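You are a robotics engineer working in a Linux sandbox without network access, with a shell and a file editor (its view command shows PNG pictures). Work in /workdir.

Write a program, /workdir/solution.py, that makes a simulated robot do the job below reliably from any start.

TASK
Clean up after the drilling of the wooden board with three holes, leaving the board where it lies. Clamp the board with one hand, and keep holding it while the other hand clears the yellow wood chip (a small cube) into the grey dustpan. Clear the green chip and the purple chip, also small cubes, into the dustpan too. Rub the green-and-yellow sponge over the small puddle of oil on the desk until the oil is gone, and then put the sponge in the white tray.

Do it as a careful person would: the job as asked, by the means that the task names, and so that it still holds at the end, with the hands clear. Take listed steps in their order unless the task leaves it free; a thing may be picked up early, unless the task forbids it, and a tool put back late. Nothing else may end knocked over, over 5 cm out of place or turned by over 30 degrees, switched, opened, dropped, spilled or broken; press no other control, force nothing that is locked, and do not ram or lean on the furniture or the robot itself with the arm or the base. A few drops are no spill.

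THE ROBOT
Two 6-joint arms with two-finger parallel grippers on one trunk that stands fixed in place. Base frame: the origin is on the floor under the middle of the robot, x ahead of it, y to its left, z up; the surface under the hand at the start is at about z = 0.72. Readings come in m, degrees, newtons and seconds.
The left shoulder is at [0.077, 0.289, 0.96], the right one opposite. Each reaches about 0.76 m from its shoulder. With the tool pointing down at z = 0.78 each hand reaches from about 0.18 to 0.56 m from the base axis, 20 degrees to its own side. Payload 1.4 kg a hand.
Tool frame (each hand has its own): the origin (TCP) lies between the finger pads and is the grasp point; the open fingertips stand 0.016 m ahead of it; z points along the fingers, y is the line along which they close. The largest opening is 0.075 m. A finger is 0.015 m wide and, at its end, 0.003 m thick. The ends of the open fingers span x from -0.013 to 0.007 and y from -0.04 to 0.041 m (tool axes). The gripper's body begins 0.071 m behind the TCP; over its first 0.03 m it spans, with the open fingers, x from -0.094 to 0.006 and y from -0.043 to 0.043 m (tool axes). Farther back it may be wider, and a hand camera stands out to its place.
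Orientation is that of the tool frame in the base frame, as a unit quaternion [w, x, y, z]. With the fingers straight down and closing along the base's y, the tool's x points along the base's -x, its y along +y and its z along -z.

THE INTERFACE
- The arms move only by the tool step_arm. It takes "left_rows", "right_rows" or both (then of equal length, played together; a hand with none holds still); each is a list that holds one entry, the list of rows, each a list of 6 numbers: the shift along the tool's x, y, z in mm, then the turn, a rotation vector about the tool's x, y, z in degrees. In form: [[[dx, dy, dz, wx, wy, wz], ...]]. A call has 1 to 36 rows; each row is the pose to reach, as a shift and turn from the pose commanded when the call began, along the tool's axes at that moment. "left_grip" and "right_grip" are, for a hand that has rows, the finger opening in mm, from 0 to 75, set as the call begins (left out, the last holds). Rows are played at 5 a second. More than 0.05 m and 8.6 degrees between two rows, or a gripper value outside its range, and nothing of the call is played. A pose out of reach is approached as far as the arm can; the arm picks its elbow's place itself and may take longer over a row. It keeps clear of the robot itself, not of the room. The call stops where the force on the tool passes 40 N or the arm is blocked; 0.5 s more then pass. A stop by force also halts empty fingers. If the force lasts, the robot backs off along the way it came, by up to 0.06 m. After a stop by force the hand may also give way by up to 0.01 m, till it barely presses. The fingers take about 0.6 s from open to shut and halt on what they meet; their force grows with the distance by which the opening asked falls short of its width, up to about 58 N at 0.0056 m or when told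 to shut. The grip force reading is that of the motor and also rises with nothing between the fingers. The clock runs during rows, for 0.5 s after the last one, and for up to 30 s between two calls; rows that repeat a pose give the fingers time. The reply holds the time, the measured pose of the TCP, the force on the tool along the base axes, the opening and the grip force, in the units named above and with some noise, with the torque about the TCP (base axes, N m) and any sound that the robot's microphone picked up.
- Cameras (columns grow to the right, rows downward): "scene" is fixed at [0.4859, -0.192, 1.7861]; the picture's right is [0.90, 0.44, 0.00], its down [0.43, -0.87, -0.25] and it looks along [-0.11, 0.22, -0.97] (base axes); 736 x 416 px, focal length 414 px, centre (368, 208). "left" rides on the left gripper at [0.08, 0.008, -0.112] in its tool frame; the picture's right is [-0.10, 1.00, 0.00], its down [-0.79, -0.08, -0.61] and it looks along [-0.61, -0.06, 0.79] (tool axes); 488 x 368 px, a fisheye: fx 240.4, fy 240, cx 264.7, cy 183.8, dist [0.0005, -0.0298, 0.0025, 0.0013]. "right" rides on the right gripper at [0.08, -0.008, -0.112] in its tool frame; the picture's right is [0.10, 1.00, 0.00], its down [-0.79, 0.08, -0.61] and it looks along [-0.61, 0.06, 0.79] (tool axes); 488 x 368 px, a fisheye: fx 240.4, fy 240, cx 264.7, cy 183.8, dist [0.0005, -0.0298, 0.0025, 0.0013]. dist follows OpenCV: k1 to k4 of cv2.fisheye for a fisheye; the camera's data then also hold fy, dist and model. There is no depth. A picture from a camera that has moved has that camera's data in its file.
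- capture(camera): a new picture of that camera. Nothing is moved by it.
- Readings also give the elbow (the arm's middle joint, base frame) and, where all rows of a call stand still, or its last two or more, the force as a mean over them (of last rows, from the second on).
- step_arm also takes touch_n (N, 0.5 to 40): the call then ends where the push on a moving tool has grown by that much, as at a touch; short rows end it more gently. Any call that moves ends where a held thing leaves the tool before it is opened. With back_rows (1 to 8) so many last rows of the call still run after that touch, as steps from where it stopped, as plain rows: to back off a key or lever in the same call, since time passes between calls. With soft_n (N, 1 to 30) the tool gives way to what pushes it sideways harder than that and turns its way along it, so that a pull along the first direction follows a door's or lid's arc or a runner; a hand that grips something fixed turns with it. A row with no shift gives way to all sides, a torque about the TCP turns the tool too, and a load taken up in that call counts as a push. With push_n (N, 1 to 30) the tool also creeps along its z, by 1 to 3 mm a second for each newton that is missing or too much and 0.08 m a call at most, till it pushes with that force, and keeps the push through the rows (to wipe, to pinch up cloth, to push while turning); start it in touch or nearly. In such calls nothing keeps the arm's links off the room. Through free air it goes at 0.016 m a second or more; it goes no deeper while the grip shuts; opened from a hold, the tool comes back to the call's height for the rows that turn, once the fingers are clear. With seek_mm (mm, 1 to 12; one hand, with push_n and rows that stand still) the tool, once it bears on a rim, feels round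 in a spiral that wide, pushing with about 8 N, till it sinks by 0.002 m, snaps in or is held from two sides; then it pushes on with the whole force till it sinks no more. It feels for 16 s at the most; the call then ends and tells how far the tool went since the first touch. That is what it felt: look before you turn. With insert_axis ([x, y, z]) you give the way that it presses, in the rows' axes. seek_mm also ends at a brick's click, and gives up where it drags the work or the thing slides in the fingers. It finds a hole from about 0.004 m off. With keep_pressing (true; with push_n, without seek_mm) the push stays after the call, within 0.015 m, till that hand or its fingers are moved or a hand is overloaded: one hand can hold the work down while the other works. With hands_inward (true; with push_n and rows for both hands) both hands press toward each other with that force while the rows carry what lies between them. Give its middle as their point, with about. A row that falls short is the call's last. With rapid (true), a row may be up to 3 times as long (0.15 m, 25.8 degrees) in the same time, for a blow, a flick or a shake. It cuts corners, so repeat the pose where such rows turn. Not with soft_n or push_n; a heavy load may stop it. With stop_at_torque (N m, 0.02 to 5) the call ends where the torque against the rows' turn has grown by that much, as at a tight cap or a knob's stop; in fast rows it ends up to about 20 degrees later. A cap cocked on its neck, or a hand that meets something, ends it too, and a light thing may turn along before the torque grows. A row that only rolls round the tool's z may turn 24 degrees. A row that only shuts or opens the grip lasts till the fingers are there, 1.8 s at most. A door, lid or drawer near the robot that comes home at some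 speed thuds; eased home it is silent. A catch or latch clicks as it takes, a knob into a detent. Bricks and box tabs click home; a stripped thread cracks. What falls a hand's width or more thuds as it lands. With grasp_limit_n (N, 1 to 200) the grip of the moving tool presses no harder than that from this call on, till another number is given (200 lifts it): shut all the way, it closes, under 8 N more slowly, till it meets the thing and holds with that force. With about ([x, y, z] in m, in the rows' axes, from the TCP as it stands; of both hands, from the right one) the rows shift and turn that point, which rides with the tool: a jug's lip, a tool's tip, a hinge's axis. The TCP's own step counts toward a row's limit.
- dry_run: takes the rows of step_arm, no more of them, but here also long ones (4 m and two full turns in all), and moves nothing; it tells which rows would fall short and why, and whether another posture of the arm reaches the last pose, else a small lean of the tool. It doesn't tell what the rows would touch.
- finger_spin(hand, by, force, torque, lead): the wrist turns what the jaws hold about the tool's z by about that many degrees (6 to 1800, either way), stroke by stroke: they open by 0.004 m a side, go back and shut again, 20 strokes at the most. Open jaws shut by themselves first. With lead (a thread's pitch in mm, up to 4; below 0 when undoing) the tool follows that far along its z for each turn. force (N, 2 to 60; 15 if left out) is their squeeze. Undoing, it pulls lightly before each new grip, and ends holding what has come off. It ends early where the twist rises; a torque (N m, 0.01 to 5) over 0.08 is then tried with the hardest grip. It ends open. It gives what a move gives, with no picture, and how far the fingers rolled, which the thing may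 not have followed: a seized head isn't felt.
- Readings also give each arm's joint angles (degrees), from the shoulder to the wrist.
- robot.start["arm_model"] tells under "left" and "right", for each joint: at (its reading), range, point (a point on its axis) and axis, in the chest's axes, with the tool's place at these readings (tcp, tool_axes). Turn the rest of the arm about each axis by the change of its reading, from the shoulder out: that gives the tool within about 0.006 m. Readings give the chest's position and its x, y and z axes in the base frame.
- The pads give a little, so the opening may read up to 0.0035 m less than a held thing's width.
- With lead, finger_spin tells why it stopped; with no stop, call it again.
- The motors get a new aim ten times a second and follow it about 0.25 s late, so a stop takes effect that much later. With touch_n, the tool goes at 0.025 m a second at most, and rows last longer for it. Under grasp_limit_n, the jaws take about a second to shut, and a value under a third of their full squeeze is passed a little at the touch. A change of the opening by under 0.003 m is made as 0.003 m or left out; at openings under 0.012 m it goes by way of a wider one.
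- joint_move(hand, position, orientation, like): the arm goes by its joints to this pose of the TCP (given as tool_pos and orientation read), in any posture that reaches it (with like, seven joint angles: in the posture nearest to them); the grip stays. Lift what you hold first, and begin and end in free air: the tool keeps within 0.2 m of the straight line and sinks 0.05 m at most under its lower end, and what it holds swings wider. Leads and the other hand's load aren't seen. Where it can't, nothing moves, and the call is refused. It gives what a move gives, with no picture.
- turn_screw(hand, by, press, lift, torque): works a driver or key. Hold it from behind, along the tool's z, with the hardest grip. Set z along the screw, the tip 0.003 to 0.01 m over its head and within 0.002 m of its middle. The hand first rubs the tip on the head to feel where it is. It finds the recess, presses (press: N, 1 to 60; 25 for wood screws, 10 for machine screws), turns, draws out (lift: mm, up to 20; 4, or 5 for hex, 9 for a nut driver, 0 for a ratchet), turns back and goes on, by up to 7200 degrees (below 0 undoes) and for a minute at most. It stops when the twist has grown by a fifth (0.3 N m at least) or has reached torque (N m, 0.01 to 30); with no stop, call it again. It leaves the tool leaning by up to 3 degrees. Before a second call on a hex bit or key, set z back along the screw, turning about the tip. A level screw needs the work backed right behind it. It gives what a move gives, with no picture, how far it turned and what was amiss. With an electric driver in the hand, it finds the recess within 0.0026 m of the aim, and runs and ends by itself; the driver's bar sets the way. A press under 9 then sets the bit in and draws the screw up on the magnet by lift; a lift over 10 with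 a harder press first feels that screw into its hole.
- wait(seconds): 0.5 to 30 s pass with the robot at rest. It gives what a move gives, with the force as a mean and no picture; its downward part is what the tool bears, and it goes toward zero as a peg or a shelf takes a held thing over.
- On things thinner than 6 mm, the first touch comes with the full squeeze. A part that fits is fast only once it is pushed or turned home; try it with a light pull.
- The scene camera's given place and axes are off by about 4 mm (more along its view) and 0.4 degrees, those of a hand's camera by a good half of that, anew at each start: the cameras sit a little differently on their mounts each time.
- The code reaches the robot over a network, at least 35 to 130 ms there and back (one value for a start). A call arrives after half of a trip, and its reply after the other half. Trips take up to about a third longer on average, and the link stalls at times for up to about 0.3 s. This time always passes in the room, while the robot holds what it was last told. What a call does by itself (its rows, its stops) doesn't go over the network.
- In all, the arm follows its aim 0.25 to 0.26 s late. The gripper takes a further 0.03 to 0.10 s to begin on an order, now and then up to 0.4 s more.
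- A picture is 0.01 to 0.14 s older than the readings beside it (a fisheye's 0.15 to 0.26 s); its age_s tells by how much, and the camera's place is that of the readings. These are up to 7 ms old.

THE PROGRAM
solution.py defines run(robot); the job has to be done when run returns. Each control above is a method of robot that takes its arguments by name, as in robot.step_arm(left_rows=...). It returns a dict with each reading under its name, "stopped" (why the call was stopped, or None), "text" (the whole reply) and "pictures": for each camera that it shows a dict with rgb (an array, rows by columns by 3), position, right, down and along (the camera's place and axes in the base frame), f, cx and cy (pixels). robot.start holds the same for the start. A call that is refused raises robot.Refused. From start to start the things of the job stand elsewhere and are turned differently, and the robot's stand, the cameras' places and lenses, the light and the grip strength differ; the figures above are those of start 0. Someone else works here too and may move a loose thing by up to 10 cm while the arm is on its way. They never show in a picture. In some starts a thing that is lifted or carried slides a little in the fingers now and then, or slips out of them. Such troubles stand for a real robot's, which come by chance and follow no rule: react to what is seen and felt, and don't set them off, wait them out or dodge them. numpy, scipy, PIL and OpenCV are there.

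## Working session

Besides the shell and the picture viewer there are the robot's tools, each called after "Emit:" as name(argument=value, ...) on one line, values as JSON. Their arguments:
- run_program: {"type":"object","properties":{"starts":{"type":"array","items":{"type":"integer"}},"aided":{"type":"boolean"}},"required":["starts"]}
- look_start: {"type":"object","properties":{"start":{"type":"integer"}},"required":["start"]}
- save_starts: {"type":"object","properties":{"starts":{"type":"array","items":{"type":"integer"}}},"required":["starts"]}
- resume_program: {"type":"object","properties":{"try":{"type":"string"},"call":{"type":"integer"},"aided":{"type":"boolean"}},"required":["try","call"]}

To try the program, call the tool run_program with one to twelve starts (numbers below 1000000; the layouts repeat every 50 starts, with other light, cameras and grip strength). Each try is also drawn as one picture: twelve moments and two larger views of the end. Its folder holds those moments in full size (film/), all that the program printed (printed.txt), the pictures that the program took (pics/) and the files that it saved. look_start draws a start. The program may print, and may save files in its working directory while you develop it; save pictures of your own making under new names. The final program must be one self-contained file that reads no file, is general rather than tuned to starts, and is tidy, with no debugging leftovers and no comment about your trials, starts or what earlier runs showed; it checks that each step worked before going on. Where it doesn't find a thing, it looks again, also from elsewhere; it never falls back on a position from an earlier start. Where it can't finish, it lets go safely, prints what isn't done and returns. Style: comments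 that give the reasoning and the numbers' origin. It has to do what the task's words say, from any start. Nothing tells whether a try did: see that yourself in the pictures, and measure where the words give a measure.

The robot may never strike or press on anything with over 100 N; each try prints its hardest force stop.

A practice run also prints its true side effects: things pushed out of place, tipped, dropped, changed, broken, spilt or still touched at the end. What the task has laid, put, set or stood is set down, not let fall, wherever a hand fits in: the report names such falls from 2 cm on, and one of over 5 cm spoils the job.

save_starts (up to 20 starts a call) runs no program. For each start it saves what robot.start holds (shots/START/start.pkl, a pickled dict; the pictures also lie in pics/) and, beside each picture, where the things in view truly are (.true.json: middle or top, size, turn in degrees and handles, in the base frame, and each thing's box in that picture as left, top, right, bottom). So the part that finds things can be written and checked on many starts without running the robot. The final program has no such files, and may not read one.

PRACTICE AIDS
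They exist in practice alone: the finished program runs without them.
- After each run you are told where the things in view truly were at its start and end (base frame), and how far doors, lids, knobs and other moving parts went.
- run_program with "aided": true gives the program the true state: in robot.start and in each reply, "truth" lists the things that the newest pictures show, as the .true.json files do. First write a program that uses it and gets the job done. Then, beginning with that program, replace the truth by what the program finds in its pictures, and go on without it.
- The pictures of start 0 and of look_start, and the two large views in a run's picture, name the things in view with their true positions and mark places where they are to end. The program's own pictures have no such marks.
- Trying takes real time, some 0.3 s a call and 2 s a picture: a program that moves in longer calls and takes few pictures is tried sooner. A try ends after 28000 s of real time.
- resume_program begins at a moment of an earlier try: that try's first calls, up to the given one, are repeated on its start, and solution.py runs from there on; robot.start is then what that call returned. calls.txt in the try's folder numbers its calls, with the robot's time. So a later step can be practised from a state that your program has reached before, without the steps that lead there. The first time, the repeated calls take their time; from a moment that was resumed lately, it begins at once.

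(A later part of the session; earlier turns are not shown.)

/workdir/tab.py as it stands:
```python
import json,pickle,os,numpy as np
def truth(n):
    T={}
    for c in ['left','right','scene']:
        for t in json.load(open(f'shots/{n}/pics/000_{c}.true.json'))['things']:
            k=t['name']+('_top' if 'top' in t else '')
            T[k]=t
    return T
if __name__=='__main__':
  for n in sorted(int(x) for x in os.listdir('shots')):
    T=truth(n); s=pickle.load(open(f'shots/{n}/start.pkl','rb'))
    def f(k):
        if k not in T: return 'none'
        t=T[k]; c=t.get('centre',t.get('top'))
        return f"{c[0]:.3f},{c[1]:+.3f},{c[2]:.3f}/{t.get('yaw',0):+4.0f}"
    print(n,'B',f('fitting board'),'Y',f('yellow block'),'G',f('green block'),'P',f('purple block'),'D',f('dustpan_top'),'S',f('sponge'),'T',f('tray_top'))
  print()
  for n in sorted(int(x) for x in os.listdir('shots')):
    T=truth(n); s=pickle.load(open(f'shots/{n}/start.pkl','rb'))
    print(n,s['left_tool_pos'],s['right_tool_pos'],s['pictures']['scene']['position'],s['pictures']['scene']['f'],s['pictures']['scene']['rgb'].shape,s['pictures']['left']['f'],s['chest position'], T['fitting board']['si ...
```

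```bash
cd /workdir; head -c 29000 src/f_job.py
```

```text
# ---------------------------------------------------------------- the job

THINGS = ("board", "pan", "tray", "sponge") + CHIPS              # what others can lie on comes first
PARK = {hand: pose([0.27, 0.47 * s, 0.98], tool_rot(20 * s)) for hand, s in SIDE.items()}    # out of the scene camera's way
LOOKOUTS = ((0.3, 0.1), (0.3, 0.3), (0.44, 0.3), (0.44, 0.1))    # for the left hand; from each it sees 0.3 m round
MIDDLE = np.array([0.45, 0.0])                # of the part of the desk that is worked on
PUDDLE = 0.0008                               # the least area of one: half of what they measure
TRIES = 8                                     # for each step
EASY = 4.0                                    # at a lower cost than this, the other hand isn't considered


class Job:
    def __init__(self, robot):
        self.robot = robot
        self.arms = [Arm(robot, hand) for hand in SIDE]
        self.things = {}                      # the places of the things that lie about, as last seen
        self.scene, self.clutter = None, np.zeros((0, 6))
        self.bias, self.drift = np.zeros(3), np.zeros(3)         # the scene camera's error: as made up for, and still to be
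        self.puddle, self.rubs, self.wiped = None, 0, False
        self.tried = []                       # poses that the hands have set out for
        self.set_down = []                    # names of the things put on the desk meanwhile
        self.setbacks = 0                     # in the step at hand

    def other(self, arm):
        return self.arms[1 - self.arms.index(arm)]

    def carrier(self, name):
        return next((arm for arm in self.arms if arm.load == name), None)

    def boxes(self, leave_out=None):
        clutter = [box for box in self.clutter if self.puddle is None or np.linalg.norm(box[:2] - self.puddle) > 0.05]    # not its glare
        return FIXED + clutter + boxes_of(self.things, leave_out)

    def lies_in(self, name, vessel):
        if name not in self.things or vessel not in self.things:
            return False
        at = inv(placed(self.things[vessel])) @ placed(self.things[name])
        if vessel == "pan":                   # its middle over the flat floor
            return np.all(np.abs(at[:2, 3]) < (0.068, 0.1))
        return np.all(np.abs(apply(at, HULL[name])[:, :2]) < (0.082, 0.057))      # all of it within the rim

    # ------------------------------------------------------------ getting about

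    def travel(self, arm, T, opening=None):
        """Goes to T; out of a tight place, first some way back as it came."""
        for back, berth in itertools.product((0, 5, 15), (WIDE, NARROW)):
            poses = [arm.at] + arm.trail[::-1][:back]
            path = route(arm.hand, joints(arm.hand, poses[-1]), joints(arm.hand, T), arm.tool_balls(opening or 0),
                         self.boxes(), self.other(arm).balls(), berth)
            if path:
                q = np.vstack([between(arm.hand, a, b) for a, b in zip(path, path[1:])])
                poses = poses[1:] + list(frames(arm.hand, q)[3])
                arm.trail = []
                arm.follow(poses, opening)
                arm.trail = poses
                return
        raise Setback(f"the {arm.hand} arm finds no free way")

    def park(self, arm):
        if not arm.load and not arm.clamp and apart(arm.at, PARK[arm.hand])[0] > 0.02:
            arm.back_away()
            self.travel(arm, PARK[arm.hand])

    def beside(self, arm, stance):
        """Where the hand's camera sees what the held sponge hides from the hover: 0.1 m to one side,
        over the desk, and a little back, since the camera looks ahead."""
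        across = stance.T[:3, 1]
        T = shifted(hover_of(stance), np.array([s * 0.1 * across + back * np.cross(UP, across) for back in (0.03, 0) for s in (1, -1)]))
        cost = 20 * np.linalg.norm(T[:, :2, 3] - MIDDLE, axis=1) + [0, 0, 1, 1]
        options = stances(arm.hand, T, cost, arm.opening, self.boxes(), [0 * UP], load_balls(arm.load, arm.hold))
        return options[0].T if options else hover_of(stance)

    # ------------------------------------------------------------ looking

    def realign(self):
        """Shifts all that is known to where a hand has last seen things: the scene camera is off
        by up to 20 mm, and near the end of an arm's reach that decides."""
        shift, self.drift = self.drift, np.zeros(3)
        self.bias = self.bias + shift
        self.things = {name: place + [*shift, 0] for name, place in self.things.items()}
        self.tried = [shifted(T, shift) for T in self.tried]
        self.clutter[:, :2] += shift[:2]
        if self.scene is not None:
            self.scene.T = shifted(self.scene.T, shift)
        if self.puddle is not None:
            self.puddle = self.puddle + shift[:2]

    def survey(self):
        """Parks the free hands and looks from above. Gives the names of the things seen."""
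        for arm in self.arms:
            self.park(arm)
        self.realign()
        self.scene = View(self.robot.capture(camera="scene")["pictures"]["scene"], np.vstack([arm.balls() for arm in self.arms]), self.bias)
        held = [arm.load or arm.clamp and "board" for arm in self.arms]
        hidden = [name for name, place in self.things.items() if sample(self.scene.open, self.scene.project([place[:3]]))[0] < 1]
        seen = [name for name in THINGS if name not in held and self.spot(self.scene, name, name in hidden)]
        self.clutter = self.scene.clutter(self.things)
        if self.puddle is None:
            self.spot(self.scene, "oil")
        return seen

    def spot(self, view, name, hidden=False):
        """Notes where the view shows the named thing, if it does. If an arm hides its known place, only a plain sight counts."""
        if name == "oil":
            patches = [patch for patch in view.oil(self.things) if cv2.contourArea(patch) > PUDDLE]
            if patches:
                self.puddle = (patches[0].min(0) + patches[0].max(0)) / 2
            return bool(patches)
        found = view.find(name, self.things, least=2.0) if hidden else view.find(name, self.things, self.things.get(name))
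        if found:
            self.things[name] = found[0]
        return bool(found)

    def locate(self, *names):
        """Makes sure that these things' places are known: from above, or else with the hands' cameras."""
        def missing(name):
            return self.puddle is None if name == "oil" else name not in self.things and not self.carrier(name)

        if any(map(missing, names)):
            self.survey()
        for name in filter(missing, names):
            if not any(self.search(arm, name) for arm in self.arms if not arm.clamp):
                raise Setback(f"the {name} is nowhere to be seen")

    def search(self, arm, name):
        found = False
        for x, y in LOOKOUTS:
            try:
                self.travel(arm, pose([x, y * SIDE[arm.hand], 0.88], tool_rot(0)))
            except Setback:
                continue
            found = self.spot(arm.view(), name)
            if found:
                break
        self.park(arm)
        return found

    def sight(self, arm, name, stance, again=False, needed=True):
        """Looks at a thing with the hand's camera, maybe again from nearby. The stance is planned for the
        thing's known place; gives what the hand has to read in order to lie so to the thing as it truly is."""
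        view = arm.view()
        read = view.tool
        known = expected = self.things[name]
        if again:
            expected = arm.sighting[0]
            view.correct(*arm.sighting[1:])
        found = view.find(name, self.things, expected)
        if found:
            place, true = found[0], found[1] @ inv(arm.mount)
            period = np.radians(SYMMETRY[name])
            place[3] = known[3] + (place[3] - known[3] + period / 2) % period - period / 2
            if again and abs(place[3] - expected[3]) > 0.15:     # from low down, a cube looks alike when turned either way
                place[3] = min(place[3], expected[3], key=lambda yaw: abs(yaw - known[3]))
            off = (place - known)[:3] * [1, 1, 0]
            if np.linalg.norm(place[:3] - known[:3]) > 0.04 or abs(place[3] - known[3]) > 0.3:      # beyond both cameras' errors
                self.things[name] = place
                self.drift = off * 0.01 / max(np.linalg.norm(off), 0.04)     # a little, in case they are that far apart
                raise Setback(f"the {name} has been moved")
        if found and not (again and np.linalg.norm(place[:3] - expected[:3]) > 0.015):              # two good looks agree within 5 mm
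            arm.sighting, self.drift = (place, true[:3, 3] - read[:3, 3], true[:3, :3] @ read[:3, :3].T), 0.8 * off
        elif needed:
            del self.things[name]
            raise Setback(f"the {arm.hand} hand doesn't see the {name}")
        place, shift, swing = arm.sighting
        T = stance.T
        seen = placed(place) @ inv(placed(known)) @ T
        # A few degrees matter less than reach and room: near their ends, the turn is left out.
        turns = Rotation.from_rotvec(np.outer((1, 0.5, 0), rotvec(swing.T @ seen[:3, :3] @ T[:3, :3].T))).as_matrix()
        options = pose(seen[:3, 3] - shift, turns @ T[:3, :3])
        q = joints(arm.hand, np.stack([options, shifted(options, stance.way)], 1))
        room = gaps(self.other(arm).balls()[None], arm_balls(arm.hand, q, arm.tool_balls()).reshape(3, -1, 4))[0]
        cost = [0, 0.3, 1.2] + 6 * short_of(room - GUARD, 0.03) + strain(q).max(1)
        cost[(slack(q).min(1) < 0) | (room < GUARD - 0.003)] = np.inf
        if cost.min() == np.inf:
            raise Setback(f"as the {arm.hand} hand sees the {name}, it can't get there this way")
        return options[cost.argmin()]

    # ------------------------------------------------------------ planning

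    def costs(self, options):
        """A stance costs more for each time it has been tried, so that a retry goes about it differently."""
        return np.array([option.cost for option in options]) + sum(0.8 * alike(options, T) for T in self.tried)

    def placing(self, arm, name, hold, spots, other_balls):
        options = placings(arm.hand, name, hold, spots, self.boxes(name)) if len(spots) else []
        if not options:
            return Stance(np.inf)
        cost = self.costs(options) + crowding(gaps(other_balls[None], bulk(options))[0])
        return options[cost.argmin()]._replace(cost=cost.min())

    def pairing(self, picks, partners):
        return self.costs(picks)[:, None] + self.costs(partners) + crowding(gaps(bulk(picks), bulk(partners)))

    def plan(self, arm, name, goals, partners=None):
        """The best way for an arm to take a thing to each of goals(arm, shut), which are sets of spots, while
        the other arm is in one of the partner stances, or where it is now. Gives cost, grasp and partner."""
        if partners is None:
            partners = [Stance(0, self.other(arm).at, balls=self.other(arm).balls())]
        picks = grasps(arm.hand, name, self.things[name], self.boxes(name))
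        best = (np.inf, None, None)
        if not picks or not partners:
            return best
        total = self.pairing(picks, partners)
        goals = functools.cache(goals)
        for _ in range(25):
            i, j = np.unravel_index(total.argmin(), total.shape)
            if total[i, j] >= best[0] - 0.3:
                break
            pick, partner = picks[i], partners[j]
            hold = hold_of(name, self.things[name], pick.T)
            puts = [self.placing(arm, name, hold, spots, partner.balls) for spots in goals(arm, pick.shut)]
            cost = total[i, j] + sum(put.cost for put in puts)
            if cost < best[0]:
                park, there, on = joints(arm.hand, np.array([PARK[arm.hand], hover_of(pick), hover_of(puts[0])]))
                empty = hand_balls(arm.hand, pick.opening)
                if (route(arm.hand, park, there, empty, self.boxes(), partner.balls)
                        and route(arm.hand, there, on, np.vstack([empty, load_balls(name, hold)]), self.boxes(name), partner.balls)):
                    best = (cost, pick, partner)
            total[np.ix_(alike(picks, pick.T), alike(partners, partner.T))] = np.inf
        return best

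    def choose(self, name, vessel, goals, partners=((None, 0),)):
        """The arm, grasp and partner stance with which to take a thing; first the arm on its vessel's side.
        partners lists the kinds of partner stances, each with what it costs to resort to them."""
        best = (np.inf, None, None, None)
        for arm, (kind, extra) in itertools.product(self.arms if self.things[vessel][1] > 0 else self.arms[::-1], partners):
            if best[0] > EASY + extra + self.handover(arm, name):
                cost, *plan = self.plan(arm, name, goals, kind and self.clamp_options(self.other(arm), kind))
                best = min(best, (cost + extra, *plan, arm), key=lambda entry: entry[0])
        if best[3] is None:
            raise Setback(f"no hand has a way to take the {name} to the {vessel}")
        return best[3], best[1], best[2]

    def handover(self, arm, name):
        """The cost of the hands' changing over at the board, as they must if the one far from the pan takes
        the yellow chip. One hand should hold it throughout, so this is kept for when all else has failed."""
        return max(25 - 5 * self.setbacks, 0) if name == "yellow" and SIDE[arm.hand] * self.things["pan"][1] < 0 else 0

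    def relay_spots(self, arm, name, taker, extra=0.0):
        """Places where the arm could put a thing on the desk for the taker to have it again. They cost
        what that would; for the yellow chip, with the taker's other hand on the board."""
        boxes, holder = self.boxes(name), self.other(taker)
        partners = [Stance(0, PARK[holder.hand], balls=arm_balls(holder.hand, joints(holder.hand, PARK[holder.hand]), holder.tool_balls()))]
        if name == "yellow":
            partners = clamps(holder.hand, self.things["board"], boxes, self.boxes("board"))[:300:4]
        spots = []
        for x, y, cost in desk_spots(name, self.scene, self.things, self.puddle):
            away = [(x, y) - foot(hand)[:2] for hand in (taker.hand, arm.hand)]
            yaw = np.arctan2(away[0][1], away[0][0])             # square to the taker, the sponge lengthwise
            picks = np.linalg.norm(away, axis=1).max() < 0.68 and grasps(taker.hand, name, np.array([x, y, DESK, yaw]), boxes, 30)
            if picks and partners:
                cost += self.pairing(picks, partners).min() + 2 * np.linalg.norm(away[1]) + extra
                spots += [[x, y, DESK, yaw + np.radians(a + b), cost + abs(b) / 30]
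                          for a in range(0, 360, SYMMETRY[name]) for b in (0, -15, 15, -30, 30)]
        return np.array([spot for spot in spots if spot[4] < np.inf]).reshape(-1, 5)

    def chip_spots(self, arm, name):
        """In the pan or, if only the other hand gets there, on the desk for that hand to take it on."""
        pan = self.things["pan"]
        if SIDE[arm.hand] * pan[1] > 0:
            return pan_spots(pan)
        extra = self.handover(arm, name) + 10 * self.set_down.count(name)
        return np.vstack([pan_spots(pan), self.relay_spots(arm, name, self.other(arm), extra)])

    def sponge_spots(self, arm, shut):
        """What the sponge is still to be taken to. Held by a corner, it is first laid lengthwise before the arm."""
        if shut == BY_CORNER:
            count = self.set_down.count("sponge")
            return [self.relay_spots(arm, "sponge", arm, 10 * count) if count < 3 else []]
        oil = [] if self.wiped or self.puddle is None else [wipe_spots(self.puddle, self.boxes("sponge"))]
        return oil + [tray_spots(self.things["tray"])]

    def clamp_options(self, arm, kind):
        """The stances of a kind in which this arm could hold the board; one that it is in saves letting go."""
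        options = kind(arm.hand, self.things["board"], self.boxes(), self.boxes("board"))
        if arm.clamp:
            return [arm.clamp._replace(cost=0, balls=arm.balls())] + [option._replace(cost=option.cost + 6) for option in options]
        tight = np.minimum(crowding(gaps(self.other(arm).balls()[None], bulk(options))[0]), 5) if options else []
        return [option._replace(cost=option.cost + extra) for option, extra in zip(options, tight)]

    # ------------------------------------------------------------ taking and putting

    def approach(self, arm, name, stance):
        """Goes to the stance, steered by a look from the hover and another from halfway down."""
        self.tried.append(stance.T)
        arm.spread = stance.opening
        self.travel(arm, hover_of(stance), arm.spread)
        arm.hover = shifted(self.sight(arm, name, stance), stance.way)
        arm.settle(arm.hover, 0.004)
        arm.settle(shifted(arm.hover, -0.5 * stance.way), 0.004)
        # If the second look fails twice at this stance, the view is to blame, and the first one has to do.
        T = self.sight(arm, name, stance, again=True, needed=sum(alike([stance], T)[0] for T in self.tried) < 2)
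        arm.hover = shifted(T, stance.way)
        arm.settle(shifted(T, 0.5 * stance.way), 0.004)
        arm.settle(T)
        if apart(arm.at, T)[0] > 0.007:       # half of the room that the open fingers leave on either side
            raise Setback(f"the {arm.hand} hand doesn't get to the {name}")

    def clamp(self, arm, stance):
        """Takes hold of the board. If the other hand has it, that one lets go only afterwards, room permitting."""
        other = self.other(arm)
        if not (arm.clamp and arm.clamp.T is stance.T):
            self.unclamp(arm)
            if gaps(other.balls()[None], stance.balls[None])[0, 0] < GUARD + 0.01:
                self.unclamp(other)
            self.approach(arm, "board", stance)
            above = arm.at
            if stance.shut:
                arm.grip(0, 20)
                missed = not arm.holds() or abs(arm.opening - stance.shut) > 0.006
            else:
                arm.bear_down(9)
                missed = apart(above, arm.at)[0] > 0.015         # beside the wood, it would sink by 25 mm or more
            if missed:
                raise Setback(f"the {arm.hand} hand has missed the board")
            arm.clamp, arm.seat = stance, arm.at
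        self.unclamp(other)
        self.realign()

    def unclamp(self, arm):
        if arm.clamp:
            arm.grip(arm.spread)
            arm.clamp = None
            self.park(arm)

    def check_grips(self):
        reply = self.robot.wait(seconds=0.5)
        for arm in self.arms:
            arm.read(reply)
            if (arm.load or arm.clamp) and not arm.holds():
                raise Setback(f"the {arm.hand} hand has lost the {arm.load or 'board'}")

    def take(self, arm, name, stance):
        self.approach(arm, name, stance)
        self.check_grips()
        arm.grip(stance.shut, 30)
        if name in CHIPS and 0.033 < arm.opening < 0.0405:       # neither by two faces (30 mm) nor by two edges (42 mm)
            raise Setback(f"the {name} chip sits askew in the {arm.hand} hand")
        arm.load, arm.hold = name, hold_of(name, self.things.pop(name), stance.T)
        if not arm.holds():
            raise Setback(f"the {arm.hand} hand has missed the {name}")
        arm.back_away()

    def draw_near(self, arm, name, stance, shift):
        """Slides a far chip over the desk. Lifted in so slight a grip, it might fall."""
        self.approach(arm, name, stance)
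        arm.grip(0, 20)
        arm.follow(line(arm.at, shifted(arm.at, shift), 0.006))
        arm.hover = shifted(arm.at, HOVER * UP)
        arm.grip(arm.spread)
        del self.things[name]

    def put(self, arm, spots):
        """Sets the load down at the best of the spots, and looks where it lies."""
        name = arm.load
        stance = self.placing(arm, name, arm.hold, spots, self.other(arm).balls())
        if stance.cost == np.inf:
            raise Setback(f"the {arm.hand} hand has no way to set the {name} down")
        self.tried.append(stance.T)
        at = stance.T @ arm.hold
        height = surface(self.things, name, at[:2, 3])
        T, doubt = stance.T, 0.008
        if height == DESK:                    # nothing to steer by, and the height is the less sure
            self.travel(arm, hover_of(stance))
            doubt = 0.02
        elif height == DESK + TRAY_FLOOR:
            self.travel(arm, self.beside(arm, stance))
            T = self.sight(arm, "tray", stance)
            self.travel(arm, shifted(T, stance.way))
            self.sight(arm, "tray", stance, again=True, needed=False)          # to tell if it has been moved meanwhile
        else:
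            self.travel(arm, hover_of(stance))
            T = self.sight(arm, "pan", stance)
        arm.hover = shifted(T, stance.way)
        arm.settle(arm.hover, 0.004)
        arm.settle(shifted(T, doubt * UP), 0.004)
        arm.press(round(2 * doubt / 0.003) + 4)
        self.check_grips()
        arm.grip(arm.spread if height == DESK else stance.opening)
        arm.load, self.things[name] = None, np.r_[at[:2, 3], height, np.arctan2(at[1, 0], at[0, 0])]
        if height == DESK:
            self.set_down.append(name)
        arm.back_away()
        found = arm.view().find(name, self.things, self.things[name])
        there = found and np.linalg.norm(found[0][:2] - self.things[name][:2]) < 0.035
        if name not in self.survey() and not there:
            del self.things[name]
            self.locate(name)

    # ------------------------------------------------------------ wiping

    def wipe_stance(self, arm, middle):
        stance = self.placing(arm, "sponge", arm.hold, wipe_spots(middle, self.boxes()), self.other(arm).balls())
        if stance.cost == np.inf:
            raise Setback(f"the {arm.hand} hand has no way to get the sponge to the oil")
        return stance

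    def oil_left(self, arm, stance):
        """The points of oil that the hand sees where the puddle was, and the area of their patches."""
        self.travel(arm, self.beside(arm, stance))
        view = arm.view()
        near = 0.07                           # the puddle's own 35 mm, the hand's error and what a stroke smears
        patches = [patch for patch in view.oil(self.things) if np.linalg.norm(patch.mean(0) - self.puddle) < near]
        points = np.vstack(patches + [view.drops(self.things)])
        return points[np.linalg.norm(points - self.puddle, axis=1) < near], sum(map(cv2.contourArea, patches))

    def rub(self, arm, stance, error, aside):
        """Lets the sponge sink onto the desk by a light push, then rubs at that height: under a lasting
        push it would sink to the fingertips and drag. The hand reads off by error; aside is where to rub."""
        T = shifted(stance.T, [*error, 0])
        self.travel(arm, shifted(T, stance.way))
        arm.hover = shifted(T, stance.way)
        arm.settle(shifted(T, 0.008 * UP), 0.004)
        arm.press(10)
        at = stance.T @ arm.hold
        shifts = strokes(np.arctan2(at[1, 0], at[0, 0]), carried(stance.T, arm.tool_balls()), self.boxes(), aside)
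        arm.follow(shifted(arm.at, shifts))
        arm.back_away()

    # ------------------------------------------------------------ the steps

    def clear(self, name):
        """Brings a chip into the pan, the yellow one with the board held. Drawing it near and a relay take a round each."""
        def goals(arm, shut):
            return [self.chip_spots(arm, name)]

        for _ in range(4):
            self.locate("pan", name, *["board"] * (name == "yellow"))
            if self.lies_in(name, "pan"):
                return
            arm = self.carrier(name)
            if arm is None and name == "yellow":
                # A pinch holds the board best; pressing on it leaves the other hand more room.
                arm, _, partner = self.choose(name, "pan", goals, ((clamps, 0), (presses, max(9 - 4 * self.setbacks, 0))))
                self.clamp(self.other(arm), partner)
                pick = self.plan(arm, name, goals)[1]            # anew, for the clamp as it has turned out
                if pick is None:
                    raise Setback("the hand on the board is in the way")
                self.take(arm, name, pick)
            elif arm is None:
                arm, pick, _ = self.choose(name, "pan", goals)
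                shift = slide(arm.hand, self.things[name], pick, self.boxes(name))
                if shift is not None:
                    self.draw_near(arm, name, pick, shift)
                    continue
                self.take(arm, name, pick)
            elif name == "yellow" and not self.other(arm).clamp:
                self.put(arm, self.relay_spots(arm, name, arm))          # the board has got away: begin again
                continue
            self.put(arm, self.chip_spots(arm, name))
        if not self.lies_in(name, "pan"):
            raise Setback(f"the {name} chip isn't in the pan")

    def sponge_in_hand(self):
        """The arm that holds the sponge across its width, after taking it if need be."""
        for _ in range(3):
            self.locate("sponge", "tray")
            arm = self.carrier("sponge")
            if arm is None:
                arm, pick, _ = self.choose("sponge", "tray", self.sponge_spots)
                self.take(arm, "sponge", pick)
            if arm.opening > (ACROSS + BY_CORNER) / 2:
                return arm
            self.put(arm, *self.sponge_spots(arm, BY_CORNER))
        raise Setback("the sponge can't be taken across its width")

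    def wipe(self):
        """Rubs where the hand's camera shows oil until it shows none."""
        if self.wiped:
            return
        self.locate("oil")
        arm = self.sponge_in_hand()
        stance = self.wipe_stance(arm, self.puddle)
        error = np.zeros(2)
        for _ in range(5):
            points, area = self.oil_left(arm, stance)
            if self.rubs and len(points) == 0 or self.rubs >= 4 and area < 0.00002:      # then it's a mark in the wood
                self.wiped = True
                return
            off = (points.min(0) + points.max(0)) / 2 - self.puddle if len(points) else error
            if not self.rubs:                 # the whole puddle is the landmark that tells the hand's error
                error = off = off if area > PUDDLE else error
            self.rub(arm, stance, error, off - error)
            self.rubs += 1
        raise Setback("the oil doesn't come off")

    def stow_sponge(self):
        self.locate("sponge", "tray")
        if not self.lies_in("sponge", "tray"):
            self.put(self.sponge_in_hand(), tray_spots(self.things["tray"]))
        if not self.lies_in("sponge", "tray"):
            raise Setback("the sponge isn't in the tray")

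    def free_hands(self):
        """Sets down whatever is still carried, lets go of the board and parks."""
        for arm in self.arms:
            if arm.load:
                self.put(arm, self.relay_spots(arm, arm.load, arm))
        for arm in self.arms:
            self.unclamp(arm)
            self.park(arm)

    def recover(self):
        """After a setback: empty fingers open, the hands back away, and the desk is looked at anew."""
        reply = self.robot.wait(seconds=0.5)
        for arm in self.arms:
            arm.read(reply)
            if not ((arm.load or arm.clamp) and arm.holds()):
                arm.load = arm.clamp = None
                if arm.hover is not None:
                    arm.grip(arm.spread)
            if not arm.clamp:
                arm.back_away()
        self.survey()

    def attempt(self, step, *args):
        for self.setbacks in range(TRIES):
            try:
                if self.setbacks:
                    self.recover()
                return step(*args)
            except (Setback, self.robot.Refused) as why:
                print("Setback:", why)

    def undone(self):
        left = [f"the {name} chip isn't in the dustpan" for name in CHIPS if not self.lies_in(name, "pan")]
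        return left + ["the oil isn't wiped up"] * (not self.wiped) + ["the sponge isn't in the tray"] * (not self.lies_in("sponge", "tray"))

    def run(self):
        self.attempt(self.survey)
        for _ in range(2):                    # the second round mends what the last look shows to be amiss
            for name in CHIPS:
                self.attempt(self.clear, name)
                self.attempt(self.free_hands)
            for step in (self.wipe, self.stow_sponge, self.free_hands):
                self.attempt(step)
            if not self.undone():
                print("The job is done.")
                return
        print("Not done:", "; ".join(self.undone()) + ".")


def run(robot):
    Job(robot).r
```

```bash
cd /workdir; tail -c +29001 src/f_job.py
```

```text
un()
```

```bash
cd /workdir; cat t47.py; cat mock.py; cat ed.py; ls runs | tail -30
```

```text
import sys
src=open('mock.py').read().split("if __name__")[0]; exec(src)
n=int(sys.argv[1]);r=Fake(n);r.notes=[];j=MJob(r);j.truth=true_things(n);j.b0=np.vstack([a.balls() for a in j.arms])
j.survey()
print(j.things,j.puddle,j.clutter)
arm=j.arms[1]
for c in CHIPS: j.things.pop(c)
picks=grasps(arm.hand,'sponge',j.things['sponge'],j.boxes('sponge'))
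print(len(picks))
for p in picks[:14]:
    hold=hold_of('sponge',j.things['sponge'],p.T)
    puts=[j.placing(arm,'sponge',hold,s,j.other(arm).balls()) for s in j.sponge_spots(arm,p.shut)]
    print('%.1f'%p.cost,_desc(p.T),p.shut,[('%.1f'%q.cost, q.T is not None and _desc(q.T)) for q in puts])
"""Kinematic dry run of the job's logic on the saved layouts."""
import sys,os,io
for f in ('a_base','b_arm','c_vis','d_plan','e_act','f_job'): exec(open(f'src/{f}.py').read())
exec(open('dev.py').read())
def _desc(T):
    R = T[:3, :3]; y = R[:, 1]; h = np.degrees(np.arctan2(-y[0], y[1])); M = turn(2, -np.radians(h)) @ R
    return "h%+.0f l%.0f" % (h, np.degrees(np.arctan2(M[0, 2], -M[2, 2]))) + (" c%.0f" % np.degrees(np.arcsin(y[2])) if abs(y[2]) > .05 else "")
class Fake:
    class Refused(Exception): pass
    def __init__(s,n):
        s.start=pickle.load(open(f'shots/{n}/start.pkl','rb'));s.T={h:read_pose(s.start,h) for h in SIDE};s.A=dict(s.T);s.o={h:.075 for h in SIDE};s.g={h:0 for h in SIDE};s.t=0;s.calls=0
    def reply(s):
        r={'stopped':None}
        for h in SIDE:
            x,y,z,w=Rotation.from_matrix(s.T[h][:3,:3]).as_quat();r.update({h+'_tool_pos':s.T[h][:3,3],h+'_orientation':[w,x,y,z],h+'_opening':s.o[h],h+'_finger_force':s.g[h]})
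        return r
    def wait(s,seconds): return s.reply()
    def capture(s,camera): return {'pictures':s.start['pictures']}
    def step_arm(s,**k):
        s.calls+=1
        if k.get('keep_pressing'): s.notes.append('PRESS')
        for h in SIDE:
            if h+'_rows' in k:
                rows=np.array(k[h+'_rows'][0]);P=s.A[h]@pose(rows[:,:3]/1000,Rotation.from_rotvec(np.radians(rows[:,3:])).as_matrix());s.t+=len(P)/5+.5
                for A,B in zip([s.A[h]]+list(P),P):
                    d,a=apart(A,B)
                    if d>.05 or a>8.6: raise s.Refused(f'row {d} {a}')
                if slack(joints(h,P)).min()<-2: s.notes.append(f'reach{slack(joints(h,P)).min():.0f}')
                q=joints(h,s.T[h])
                for B,a in zip(P,joints(h,P)): d=friction(h,B);q=np.clip(q,a-d,a+d)
                s.A[h]=P[-1]
                if sys._getframe(3).f_code.co_name=='bear_down': s.notes.append('PRESS')
                elif rows.any(): s.T[h]=frames(h,q)[3]
                if h+'_grip' in k:
                    g=k[h+'_grip']/1000;s.o[h]=g if g or k.get('grasp_limit_n',200)>100 else s.width;s.g[h]=10 if k.get('grasp_limit_n',200)<100 else 0
        return s.reply()
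class MJob(Job):
    def spot(s,view,name,hidden=False):
        if name=='oil':
            if not Job.spot(s,view,name): s.puddle=apply(placed(s.truth["tray"]*[1,1,1,0]),[0,.2,0])[:2]
            return True
        if name not in s.things: s.things[name]=s.truth[name]
        return True
    def survey(s):
        out=Job.survey(s)
        if not hasattr(s,'first'):
            s.first=View(s.robot.start['pictures']['scene'],s.b0);th=dict(s.things)
            for k in th:
                f=s.first.find(k,th,th[k])
                if f: th[k]=f[0]
            s.cl=s.first.clutter(th);s.cl=s.cl[np.linalg.norm(s.cl[:,:2]-s.truth['tray'][:2],axis=1)>.08];s.puddle=None;keep=s.things;s.things=th;s.spot(s.first,'oil');s.things=keep
        s.scene,s.clutter=s.first,s.cl
        if CLEAN: s.scene.bare=lambda th,v=s.scene:View.bare(v,th)
        return out
    def sight(s,arm,name,stance,again=False,needed=True):
        s.robot.width=stance.shut or .03
        return stance.T
    def draw_near(s,arm,name,st,sh):
        s.truth[name]=s.truth[name]+[*sh[:2],0,0];s.robot.notes.append(f"DRAW {1000*np.linalg.norm(sh):.0f}")
        Job.draw_near(s,arm,name,st,sh)
    def put(s,arm,spots):
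        nm=arm.load;Job.put(s,arm,spots)
        if s.things[nm][2]==DESK: s.robot.notes.append(f"@{s.things[nm][:2].round(2)}")
    def oil_left(s,arm,stance):
        s.travel(arm,s.beside(arm,stance));s.n=getattr(s,'n',0)+1
        return (np.array([s.puddle]),.001) if s.n==1 else (np.zeros((0,2)),0)
    def plan(s,arm,name,goals,partners=None):
        t=time.time();o=Job.plan(s,arm,name,goals,partners)
        if partners is not None or name!='yellow': s.robot.notes.append(f"{arm.hand[0]}:{name[:3]} {o[0]:.1f}"+(f" {_desc(o[1].T)} s{1000*spare(joints(arm.hand,o[1].T)):.0f}" if o[0]>3 and o[1] else '')+(f" gap{1000*gaps(o[1].balls[None],o[2].balls[None])[0,0]:.0f} [{_desc(o[2].T)}]" if partners and o[1] else '')+(f' {time.time()-t:.0f}s' if time.time()-t>8 else ''))
        return o
CLEAN=False
_route=route
def route(*a):
    t=time.time();o=_route(*a)
    if len(a)==7 and (o is None or time.time()-t>3): r.notes.append(f"route{a[6][0]}{'!' if o is None else ''} {time.time()-t:.0f}s")
    return o
if __name__=='__main__':
  _p=print
  for n in [int(a) for a in sys.argv[1:]] or range(50):
    r=Fake(n);r.notes=[];j=MJob(r);j.truth=true_things(n);j.b0=np.vstack([a.balls() for a in j.arms]);t=time.time()
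    print=lambda *a:r.notes.append(' '.join(map(str,a))[:70])
    j.run()
    _p(n,' | '.join(r.notes).replace('The job is done.','ok'),j.set_down or '',f'{time.time()-t:.0f}s',flush=True)
def sub(f,a,b):
    f='/workdir/src/'+{'a':'a_base','b':'b_arm','c':'c_vis','d':'d_plan','e':'e_act','f':'f_job'}[f]+'.py'
    s=open(f).read(); assert s.count(a)==1,(f,a,s.count(a)); open(f,'w').write(s.replace(a,b))
def block(f,a,b,new):
    f='/workdir/src/'+{'a':'a_base','b':'b_arm','c':'c_vis','d':'d_plan','e':'e_act','f':'f_job'}[f]+'.py'
    s=open(f).read(); assert s.count(a)==1,(a,s.count(a)); i=s.index(a); j=s.index(b,i+1) if b else len(s); open(f,'w').write(s[:i]+new+s[j:])
027_start239
027_start243
027_start244
028_start227
028_start263
028_start289
028_start293
029_start302
029_start309
029_start315
029_start319
029_start320
029_start322
029_start328
029_start331
029_start333
029_start336
029_start337
029_start349
030_start304
030_start306
030_start307
030_start312
030_start318
030_start340
030_start348
030_start370
030_start381
030_start383
030_start386
```

```bash
cd /workdir; cat dev.py mont.py; grep -n "plan\|##\|put\|survey" runs/030_start306/log.txt | head -60
```

```text
import pickle,glob,json,time
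from tab import truth
from mont import mont
np.set_printoptions(precision=3,suppress=True,linewidth=170)
def true_things(n):
    T=truth(n%50);o={}
    for k,t in (('yellow','yellow block'),('green','green block'),('purple','purple block'),('board','fitting board')):
        o[k]=np.array(T[t]['centre'][:2]+[T[t]['foot_top_z'][0],np.radians(T[t]['yaw'])])
    for k,t in (('tray','tray_top'),('pan','dustpan_top')): o[k]=np.array(T[t]['top'][:2]+[DESK,np.radians(T[t]['yaw'])])
    c=np.array(T['sponge']['corners'])[:,:2];e=max((c[1]-c[0]+c[2]-c[3],c[2]-c[1]+c[3]-c[0]),key=np.linalg.norm)
    o['sponge']=np.array(T['sponge']['centre'][:2]+[DESK,np.arctan2(e[1],e[0])])
    return o
def draw(view,T,things,s=1):
    im=cv2.resize(view.rgb,None,fx=s,fy=s,interpolation=cv2.INTER_CUBIC)
    for n,p in things.items():
        E,_=outline(n,p,T[:3,3])
        for a,b in E:
            P=a+np.linspace(0,1,max(2,int(np.linalg.norm(b-a)/0.005)))[:,None]*(b-a)
            for u in view.project(apply(placed(p),P),T): cv2.circle(im,tuple(int(round(v)) for v in (u+0.5)*s-0.5),0 if s<2 else 1,(255,0,0),-1)
    return im
def loadpic(f):
    from PIL import Image
    p=json.load(open(f[:-4]+'.json')); p={k:(np.array(v) if isinstance(v,list) else v) for k,v in p.items()}; p['rgb']=np.array(Image.open(f).convert('RGB')); return p
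def read_pose(r,hand):
    w,x,y,z=r[hand+'_orientation']; return pose(r[hand+'_tool_pos'],Rotation.from_quat([x,y,z,w]).as_matrix())
import sys
from PIL import Image, ImageDraw
def mont(files,out,cols=3,scale=1.0):
    ims=[Image.open(f).convert('RGB') if isinstance(f,str) else Image.fromarray(f) for f in files]
    ims=[i.resize((int(i.width*scale),int(i.height*scale)),Image.LANCZOS) for i in ims]
    w=max(i.width for i in ims);h=max(i.height for i in ims)
    W=Image.new('RGB',(w*cols,h*((len(ims)+cols-1)//cols)))
    for k,i in enumerate(ims):
        if isinstance(files[k],str): ImageDraw.Draw(i).text((3,3),files[k].split('/')[-1],fill=(255,255,0))
        W.paste(i,((k%cols)*w,(k//cols)*h))
    W.save(out)
if __name__=='__main__':
    mont(sys.argv[4:],sys.argv[1],int(sys.argv[2]),float(sys.argv[3]))
4:survey boa(0.475 -0.183 0.720 343) pan(0.503 0.210 0.720 185) tra(0.324 -0.275 0.720 78) spo(0.479 -0.336 0.720 -0) yel(0.456 -0.249 0.746 29) gre(0.441 0.025 0.720 37) pur(0.547 0.032 0.720 1) unseen set() oil [ 0.34134626 -0.09007053] clutter 1
5:plan left yellow 11.5 3.4s pick 6.3 [ 0.44  -0.236  0.769] h-46 l60 c10 partner 0.1 [ 0.516 -0.136  0.752] h+73 l10 c0 gap 20
16:plan left yellow 15.5 0.5s pick 8.7 [ 0.454 -0.225  0.765] h-46 l65 c10 partner 0.0 [ 0.528 -0.12   0.752] h+72 l11 c-3 gap 18
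21:## Setback: as the left hand sees the yellow, it can't get there this way
25:survey boa(0.486 -0.192 0.720 343) pan(0.513 0.201 0.720 185) tra(0.334 -0.284 0.720 77) spo(0.490 -0.345 0.720 -0) yel(0.470 -0.259 0.746 32) gre(0.451 0.016 0.720 37) pur(0.557 0.023 0.720 1) unseen {'board'} oil [ 0.35151401 -0.09894101] clutter 2
26:plan left yellow 19.5 4.1s pick 6.3 [ 0.454 -0.246  0.769] h-43 l60 c10 partner 6.1 [ 0.526 -0.144  0.752] h+73 l10 c0 gap 18
27:plan left yellow 10.1 2.6s pick 1.0 [ 0.463 -0.249  0.765] h-58 l55 c0 partner 6.7 [ 0.486 -0.294  0.766] h-10 l0 c35 gap 34
42:plan left yellow 4.4 0.2s pick 0.9 [ 0.462 -0.24   0.765] h-58 l55 c0 partner 0.0 [ 0.483 -0.284  0.755] h-9 l3 c33 gap 33
55:put left yellow
68:survey boa(0.489 -0.177 0.720 343) pan(0.517 0.216 0.720 185) tra(0.337 -0.268 0.720 78) spo(0.493 -0.330 0.720 -0) gre(0.454 0.031 0.720 37) pur(0.560 0.038 0.720 1) yel(0.522 0.218 0.725 3) unseen {'board', 'sponge'} oil [ 0.35484374 -0.08383623] clutter 1
72:plan left green 0.6 0.2s pick 0.4 [0.45  0.036 0.745] h-53 l20 c0 partner 0.0 [ 0.273 -0.472  0.983] h-20 l0 c-0 gap 407
84:put left green
97:survey boa(0.491 -0.173 0.720 343) pan(0.516 0.221 0.720 185) tra(0.335 -0.264 0.720 78) spo(0.491 -0.325 0.720 -0) pur(0.559 0.043 0.720 1) yel(0.520 0.223 0.725 3) gre(0.511 0.292 0.725 -0) unseen set() oil [ 0.35300995 -0.07897353] clutter 1
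98:plan left purple 1.2 0.2s pick 1.0 [0.553 0.042 0.74 ] h+9 l30 c0 partner 0.0 [ 0.272 -0.471  0.983] h-20 l-0 c-0 gap 425
114:put left purple
127:survey boa(0.501 -0.176 0.720 343) pan(0.525 0.218 0.720 185) tra(0.345 -0.266 0.720 78) spo(0.501 -0.327 0.720 -0) yel(0.529 0.221 0.725 3) gre(0.521 0.289 0.725 -1) pur(0.540 0.159 0.725 -77) unseen set() oil [ 0.36260768 -0.08152922] clutter 1
128:plan right sponge 5.5 0.1s pick 4.0 [ 0.47  -0.343  0.744] h+45 l35 c0 partner 0.0 [0.271 0.469 0.981] h+20 l0 c-0 gap 526
129:plan left sponge inf 0.0s None None
143:put right sponge
155:survey boa(0.488 -0.185 0.720 343) pan(0.512 0.209 0.720 185) tra(0.332 -0.275 0.720 78) yel(0.517 0.212 0.725 3) gre(0.508 0.280 0.725 -1) pur(0.527 0.150 0.725 -77) spo(0.557 -0.009 0.720 30) unseen {'sponge'} oil [ 0.34991292 -0.09046332] clutter 1
157:survey boa(0.488 -0.185 0.720 343) pan(0.512 0.209 0.720 185) tra(0.332 -0.275 0.720 78) yel(0.517 0.212 0.725 4) gre(0.508 0.280 0.725 -0) pur(0.527 0.150 0.725 -77) unseen {'sponge'} oil [ 0.34991292 -0.09046332] clutter 5
177:plan right sponge inf 0.0s None None
178:plan left sponge 16.6 0.1s pick 4.0 [0.458 0.228 0.749] h+0 l35 c0 partner 0.0 [ 0.269 -0.47   0.978] h-20 l-0 c1 gap 504
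182:## Setback: the left hand doesn't see the sponge
185:survey boa(0.488 -0.185 0.720 343) pan(0.512 0.209 0.720 185) tra(0.332 -0.275 0.720 78) yel(0.517 0.212 0.725 3) gre(0.508 0.280 0.725 -1) pur(0.527 0.150 0.725 -77) unseen {'sponge'} oil [ 0.34991292 -0.09046332] clutter 4
187:survey boa(0.488 -0.185 0.720 343) pan(0.512 0.209 0.720 185) tra(0.332 -0.275 0.720 78) yel(0.517 0.212 0.725 3) gre(0.508 0.280 0.725 -1) pur(0.527 0.150 0.725 -77) unseen {'sponge'} oil [ 0.34991292 -0.09046332] clutter 5
207:plan right sponge inf 0.0s None None
208:plan left sponge 16.6 0.1s pick 4.0 [0.461 0.227 0.749] h+16 l35 c0 partner 0.0 [ 0.267 -0.472  0.981] h-20 l-0 c0 gap 496
212:## Setback: the left hand doesn't see the sponge
215:survey boa(0.488 -0.185 0.720 343) pan(0.512 0.209 0.720 185) tra(0.332 -0.275 0.720 78) yel(0.517 0.212 0.725 3) gre(0.508 0.280 0.725 -1) pur(0.527 0.150 0.725 -77) unseen {'sponge'} oil [ 0.34991292 -0.09046332] clutter 5
217:survey boa(0.488 -0.185 0.720 343) pan(0.512 0.209 0.720 185) tra(0.332 -0.275 0.720 78) yel(0.517 0.212 0.725 3) gre(0.508 0.280 0.725 -1) pur(0.527 0.150 0.725 -77) unseen {'sponge'} oil [ 0.34991292 -0.09046332] clutter 5
237:plan right sponge inf 0.0s None None
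238:plan left sponge 16.8 0.1s pick 4.3 [0.464 0.227 0.749] h+14 l20 c0 partner 0.0 [ 0.268 -0.47   0.979] h-20 l-0 c1 gap 505
242:## Setback: the left hand doesn't see the sponge
245:survey boa(0.488 -0.185 0.720 343) pan(0.512 0.209 0.720 185) tra(0.332 -0.275 0.720 78) yel(0.517 0.212 0.725 2) gre(0.508 0.280 0.725 -0) pur(0.527 0.150 0.725 -77) unseen {'sponge'} oil [ 0.34991292 -0.09046332] clutter 5
247:survey boa(0.488 -0.185 0.720 343) pan(0.512 0.209 0.720 185) tra(0.332 -0.275 0.720 78) yel(0.517 0.212 0.725 3) gre(0.508 0.280 0.725 -1) pur(0.527 0.150 0.725 -77) unseen {'sponge'} oil [ 0.34991292 -0.09046332] clutter 4
267:plan right sponge inf 0.0s None None
268:plan left sponge 17.4 0.1s pick 4.0 [0.461 0.227 0.749] h+13 l35 c0 partner 0.0 [ 0.27  -0.467  0.975] h-20 l-1 c0 gap 497
272:## Setback: the left hand doesn't see the sponge
275:survey boa(0.488 -0.185 0.720 343) pan(0.512 0.209 0.720 185) tra(0.332 -0.275 0.720 78) yel(0.517 0.212 0.725 3) gre(0.508 0.280 0.725 -1) pur(0.527 0.150 0.725 -77) unseen {'sponge'} oil [ 0.34991292 -0.09046332] clutter 4
277:survey boa(0.488 -0.185 0.720 343) pan(0.512 0.209 0.720 185) tra(0.332 -0.275 0.720 78) yel(0.517 0.212 0.725 3) gre(0.508 0.280 0.725 -1) pur(0.527 0.150 0.725 -77) unseen {'sponge'} oil [ 0.34991292 -0.09046332] clutter 4
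297:plan right sponge inf 0.0s None None
298:plan left sponge 17.1 0.1s pick 4.5 [0.466 0.229 0.749] h+1 l20 c0 partner 0.0 [ 0.27  -0.467  0.975] h-20 l-1 c0 gap 508
302:## Setback: the left hand doesn't see the sponge
305:survey boa(0.488 -0.185 0.720 343) pan(0.512 0.209 0.720 185) tra(0.332 -0.275 0.720 78) yel(0.517 0.212 0.725 3) gre(0.508 0.280 0.725 -1) pur(0.527 0.150 0.725 -77) unseen {'sponge'} oil [ 0.34991292 -0.09046332] clutter 5
307:survey boa(0.488 -0.185 0.720 343) pan(0.512 0.209 0.720 185) tra(0.332 -0.275 0.720 78) yel(0.516 0.212 0.725 4) gre(0.508 0.280 0.725 -1) pur(0.527 0.150 0.725 -77) unseen {'sponge'} oil [ 0.34991292 -0.09046332] clutter 4
327:plan right sponge inf 0.0s None None
328:plan left sponge 17.4 0.1s pick 4.0 [0.459 0.23  0.749] h+1 l35 c0 partner 0.0 [ 0.27  -0.469  0.978] h-20 l-0 c0 gap 504
332:## Setback: the left hand doesn't see the sponge
335:survey boa(0.488 -0.185 0.720 343) pan(0.512 0.209 0.720 185) tra(0.332 -0.275 0.720 78) yel(0.517 0.212 0.725 3) gre(0.508 0.280 0.725 -0) pur(0.527 0.150 0.725 -77) unseen {'sponge'} oil [ 0.34991292 -0.09046332] clutter 4
337:survey boa(0.488 -0.185 0.720 343) pan(0.512 0.209 0.720 185) tra(0.332 -0.275 0.720 78) yel(0.517 0.212 0.725 3) gre(0.508 0.280 0.725 -0) pur(0.527 0.150 0.725 -77) unseen {'sponge'} oil [ 0.34991292 -0.09046332] clutter 4
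357:plan right sponge inf 0.0s None None
358:plan left sponge 17.6 0.1s pick 4.2 [0.457 0.23  0.747] h-0 l50 c0 partner 0.0 [ 0.267 -0.47   0.972] h-20 l-0 c1 gap 501
362:## Setback: the left hand doesn't see the sponge
365:survey boa(0.488 -0.185 0.720 343) pan(0.512 0.209 0.720 185) tra(0.332 -0.275 0.720 78) yel(0.517 0.212 0.725 3) gre(0.508 0.280 0.725 -1) pur(0.527 0.150 0.725 -77) unseen {'sponge'} oil [ 0.34991292 -0.09046332] clutter 4
367:survey boa(0.488 -0.185 0.720 343) pan(0.512 0.209 0.720 185) tra(0.332 -0.275 0.720 78) yel(0.517 0.212 0.725 3) gre(0.508 0.280 0.725 -1) pur(0.527 0.150 0.725 -77) unseen {'sponge'} oil [ 0.34991292 -0.09046332] clutter 6
387:plan right sponge inf 0.0s None None
388:plan left sponge 17.8 0.1s pick 4.4 [0.464 0.23  0.749] h-1 l20 c0 partner 0.0 [ 0.27  -0.471  0.976] h-20 l-0 c0 gap 509
392:## Setback: the left hand doesn't see the sponge
395:survey boa(0.488 -0.185 0.720 343) pan(0.512 0.209 0.720 185) tra(0.332 -0.275 0.720 78) yel(0.517 0.212 0.725 3) gre(0.508 0.280 0.725 -0) pur(0.527 0.150 0.725 -77) unseen {'sponge'} oil [ 0.34991292 -0.09046332] clutter 5
```

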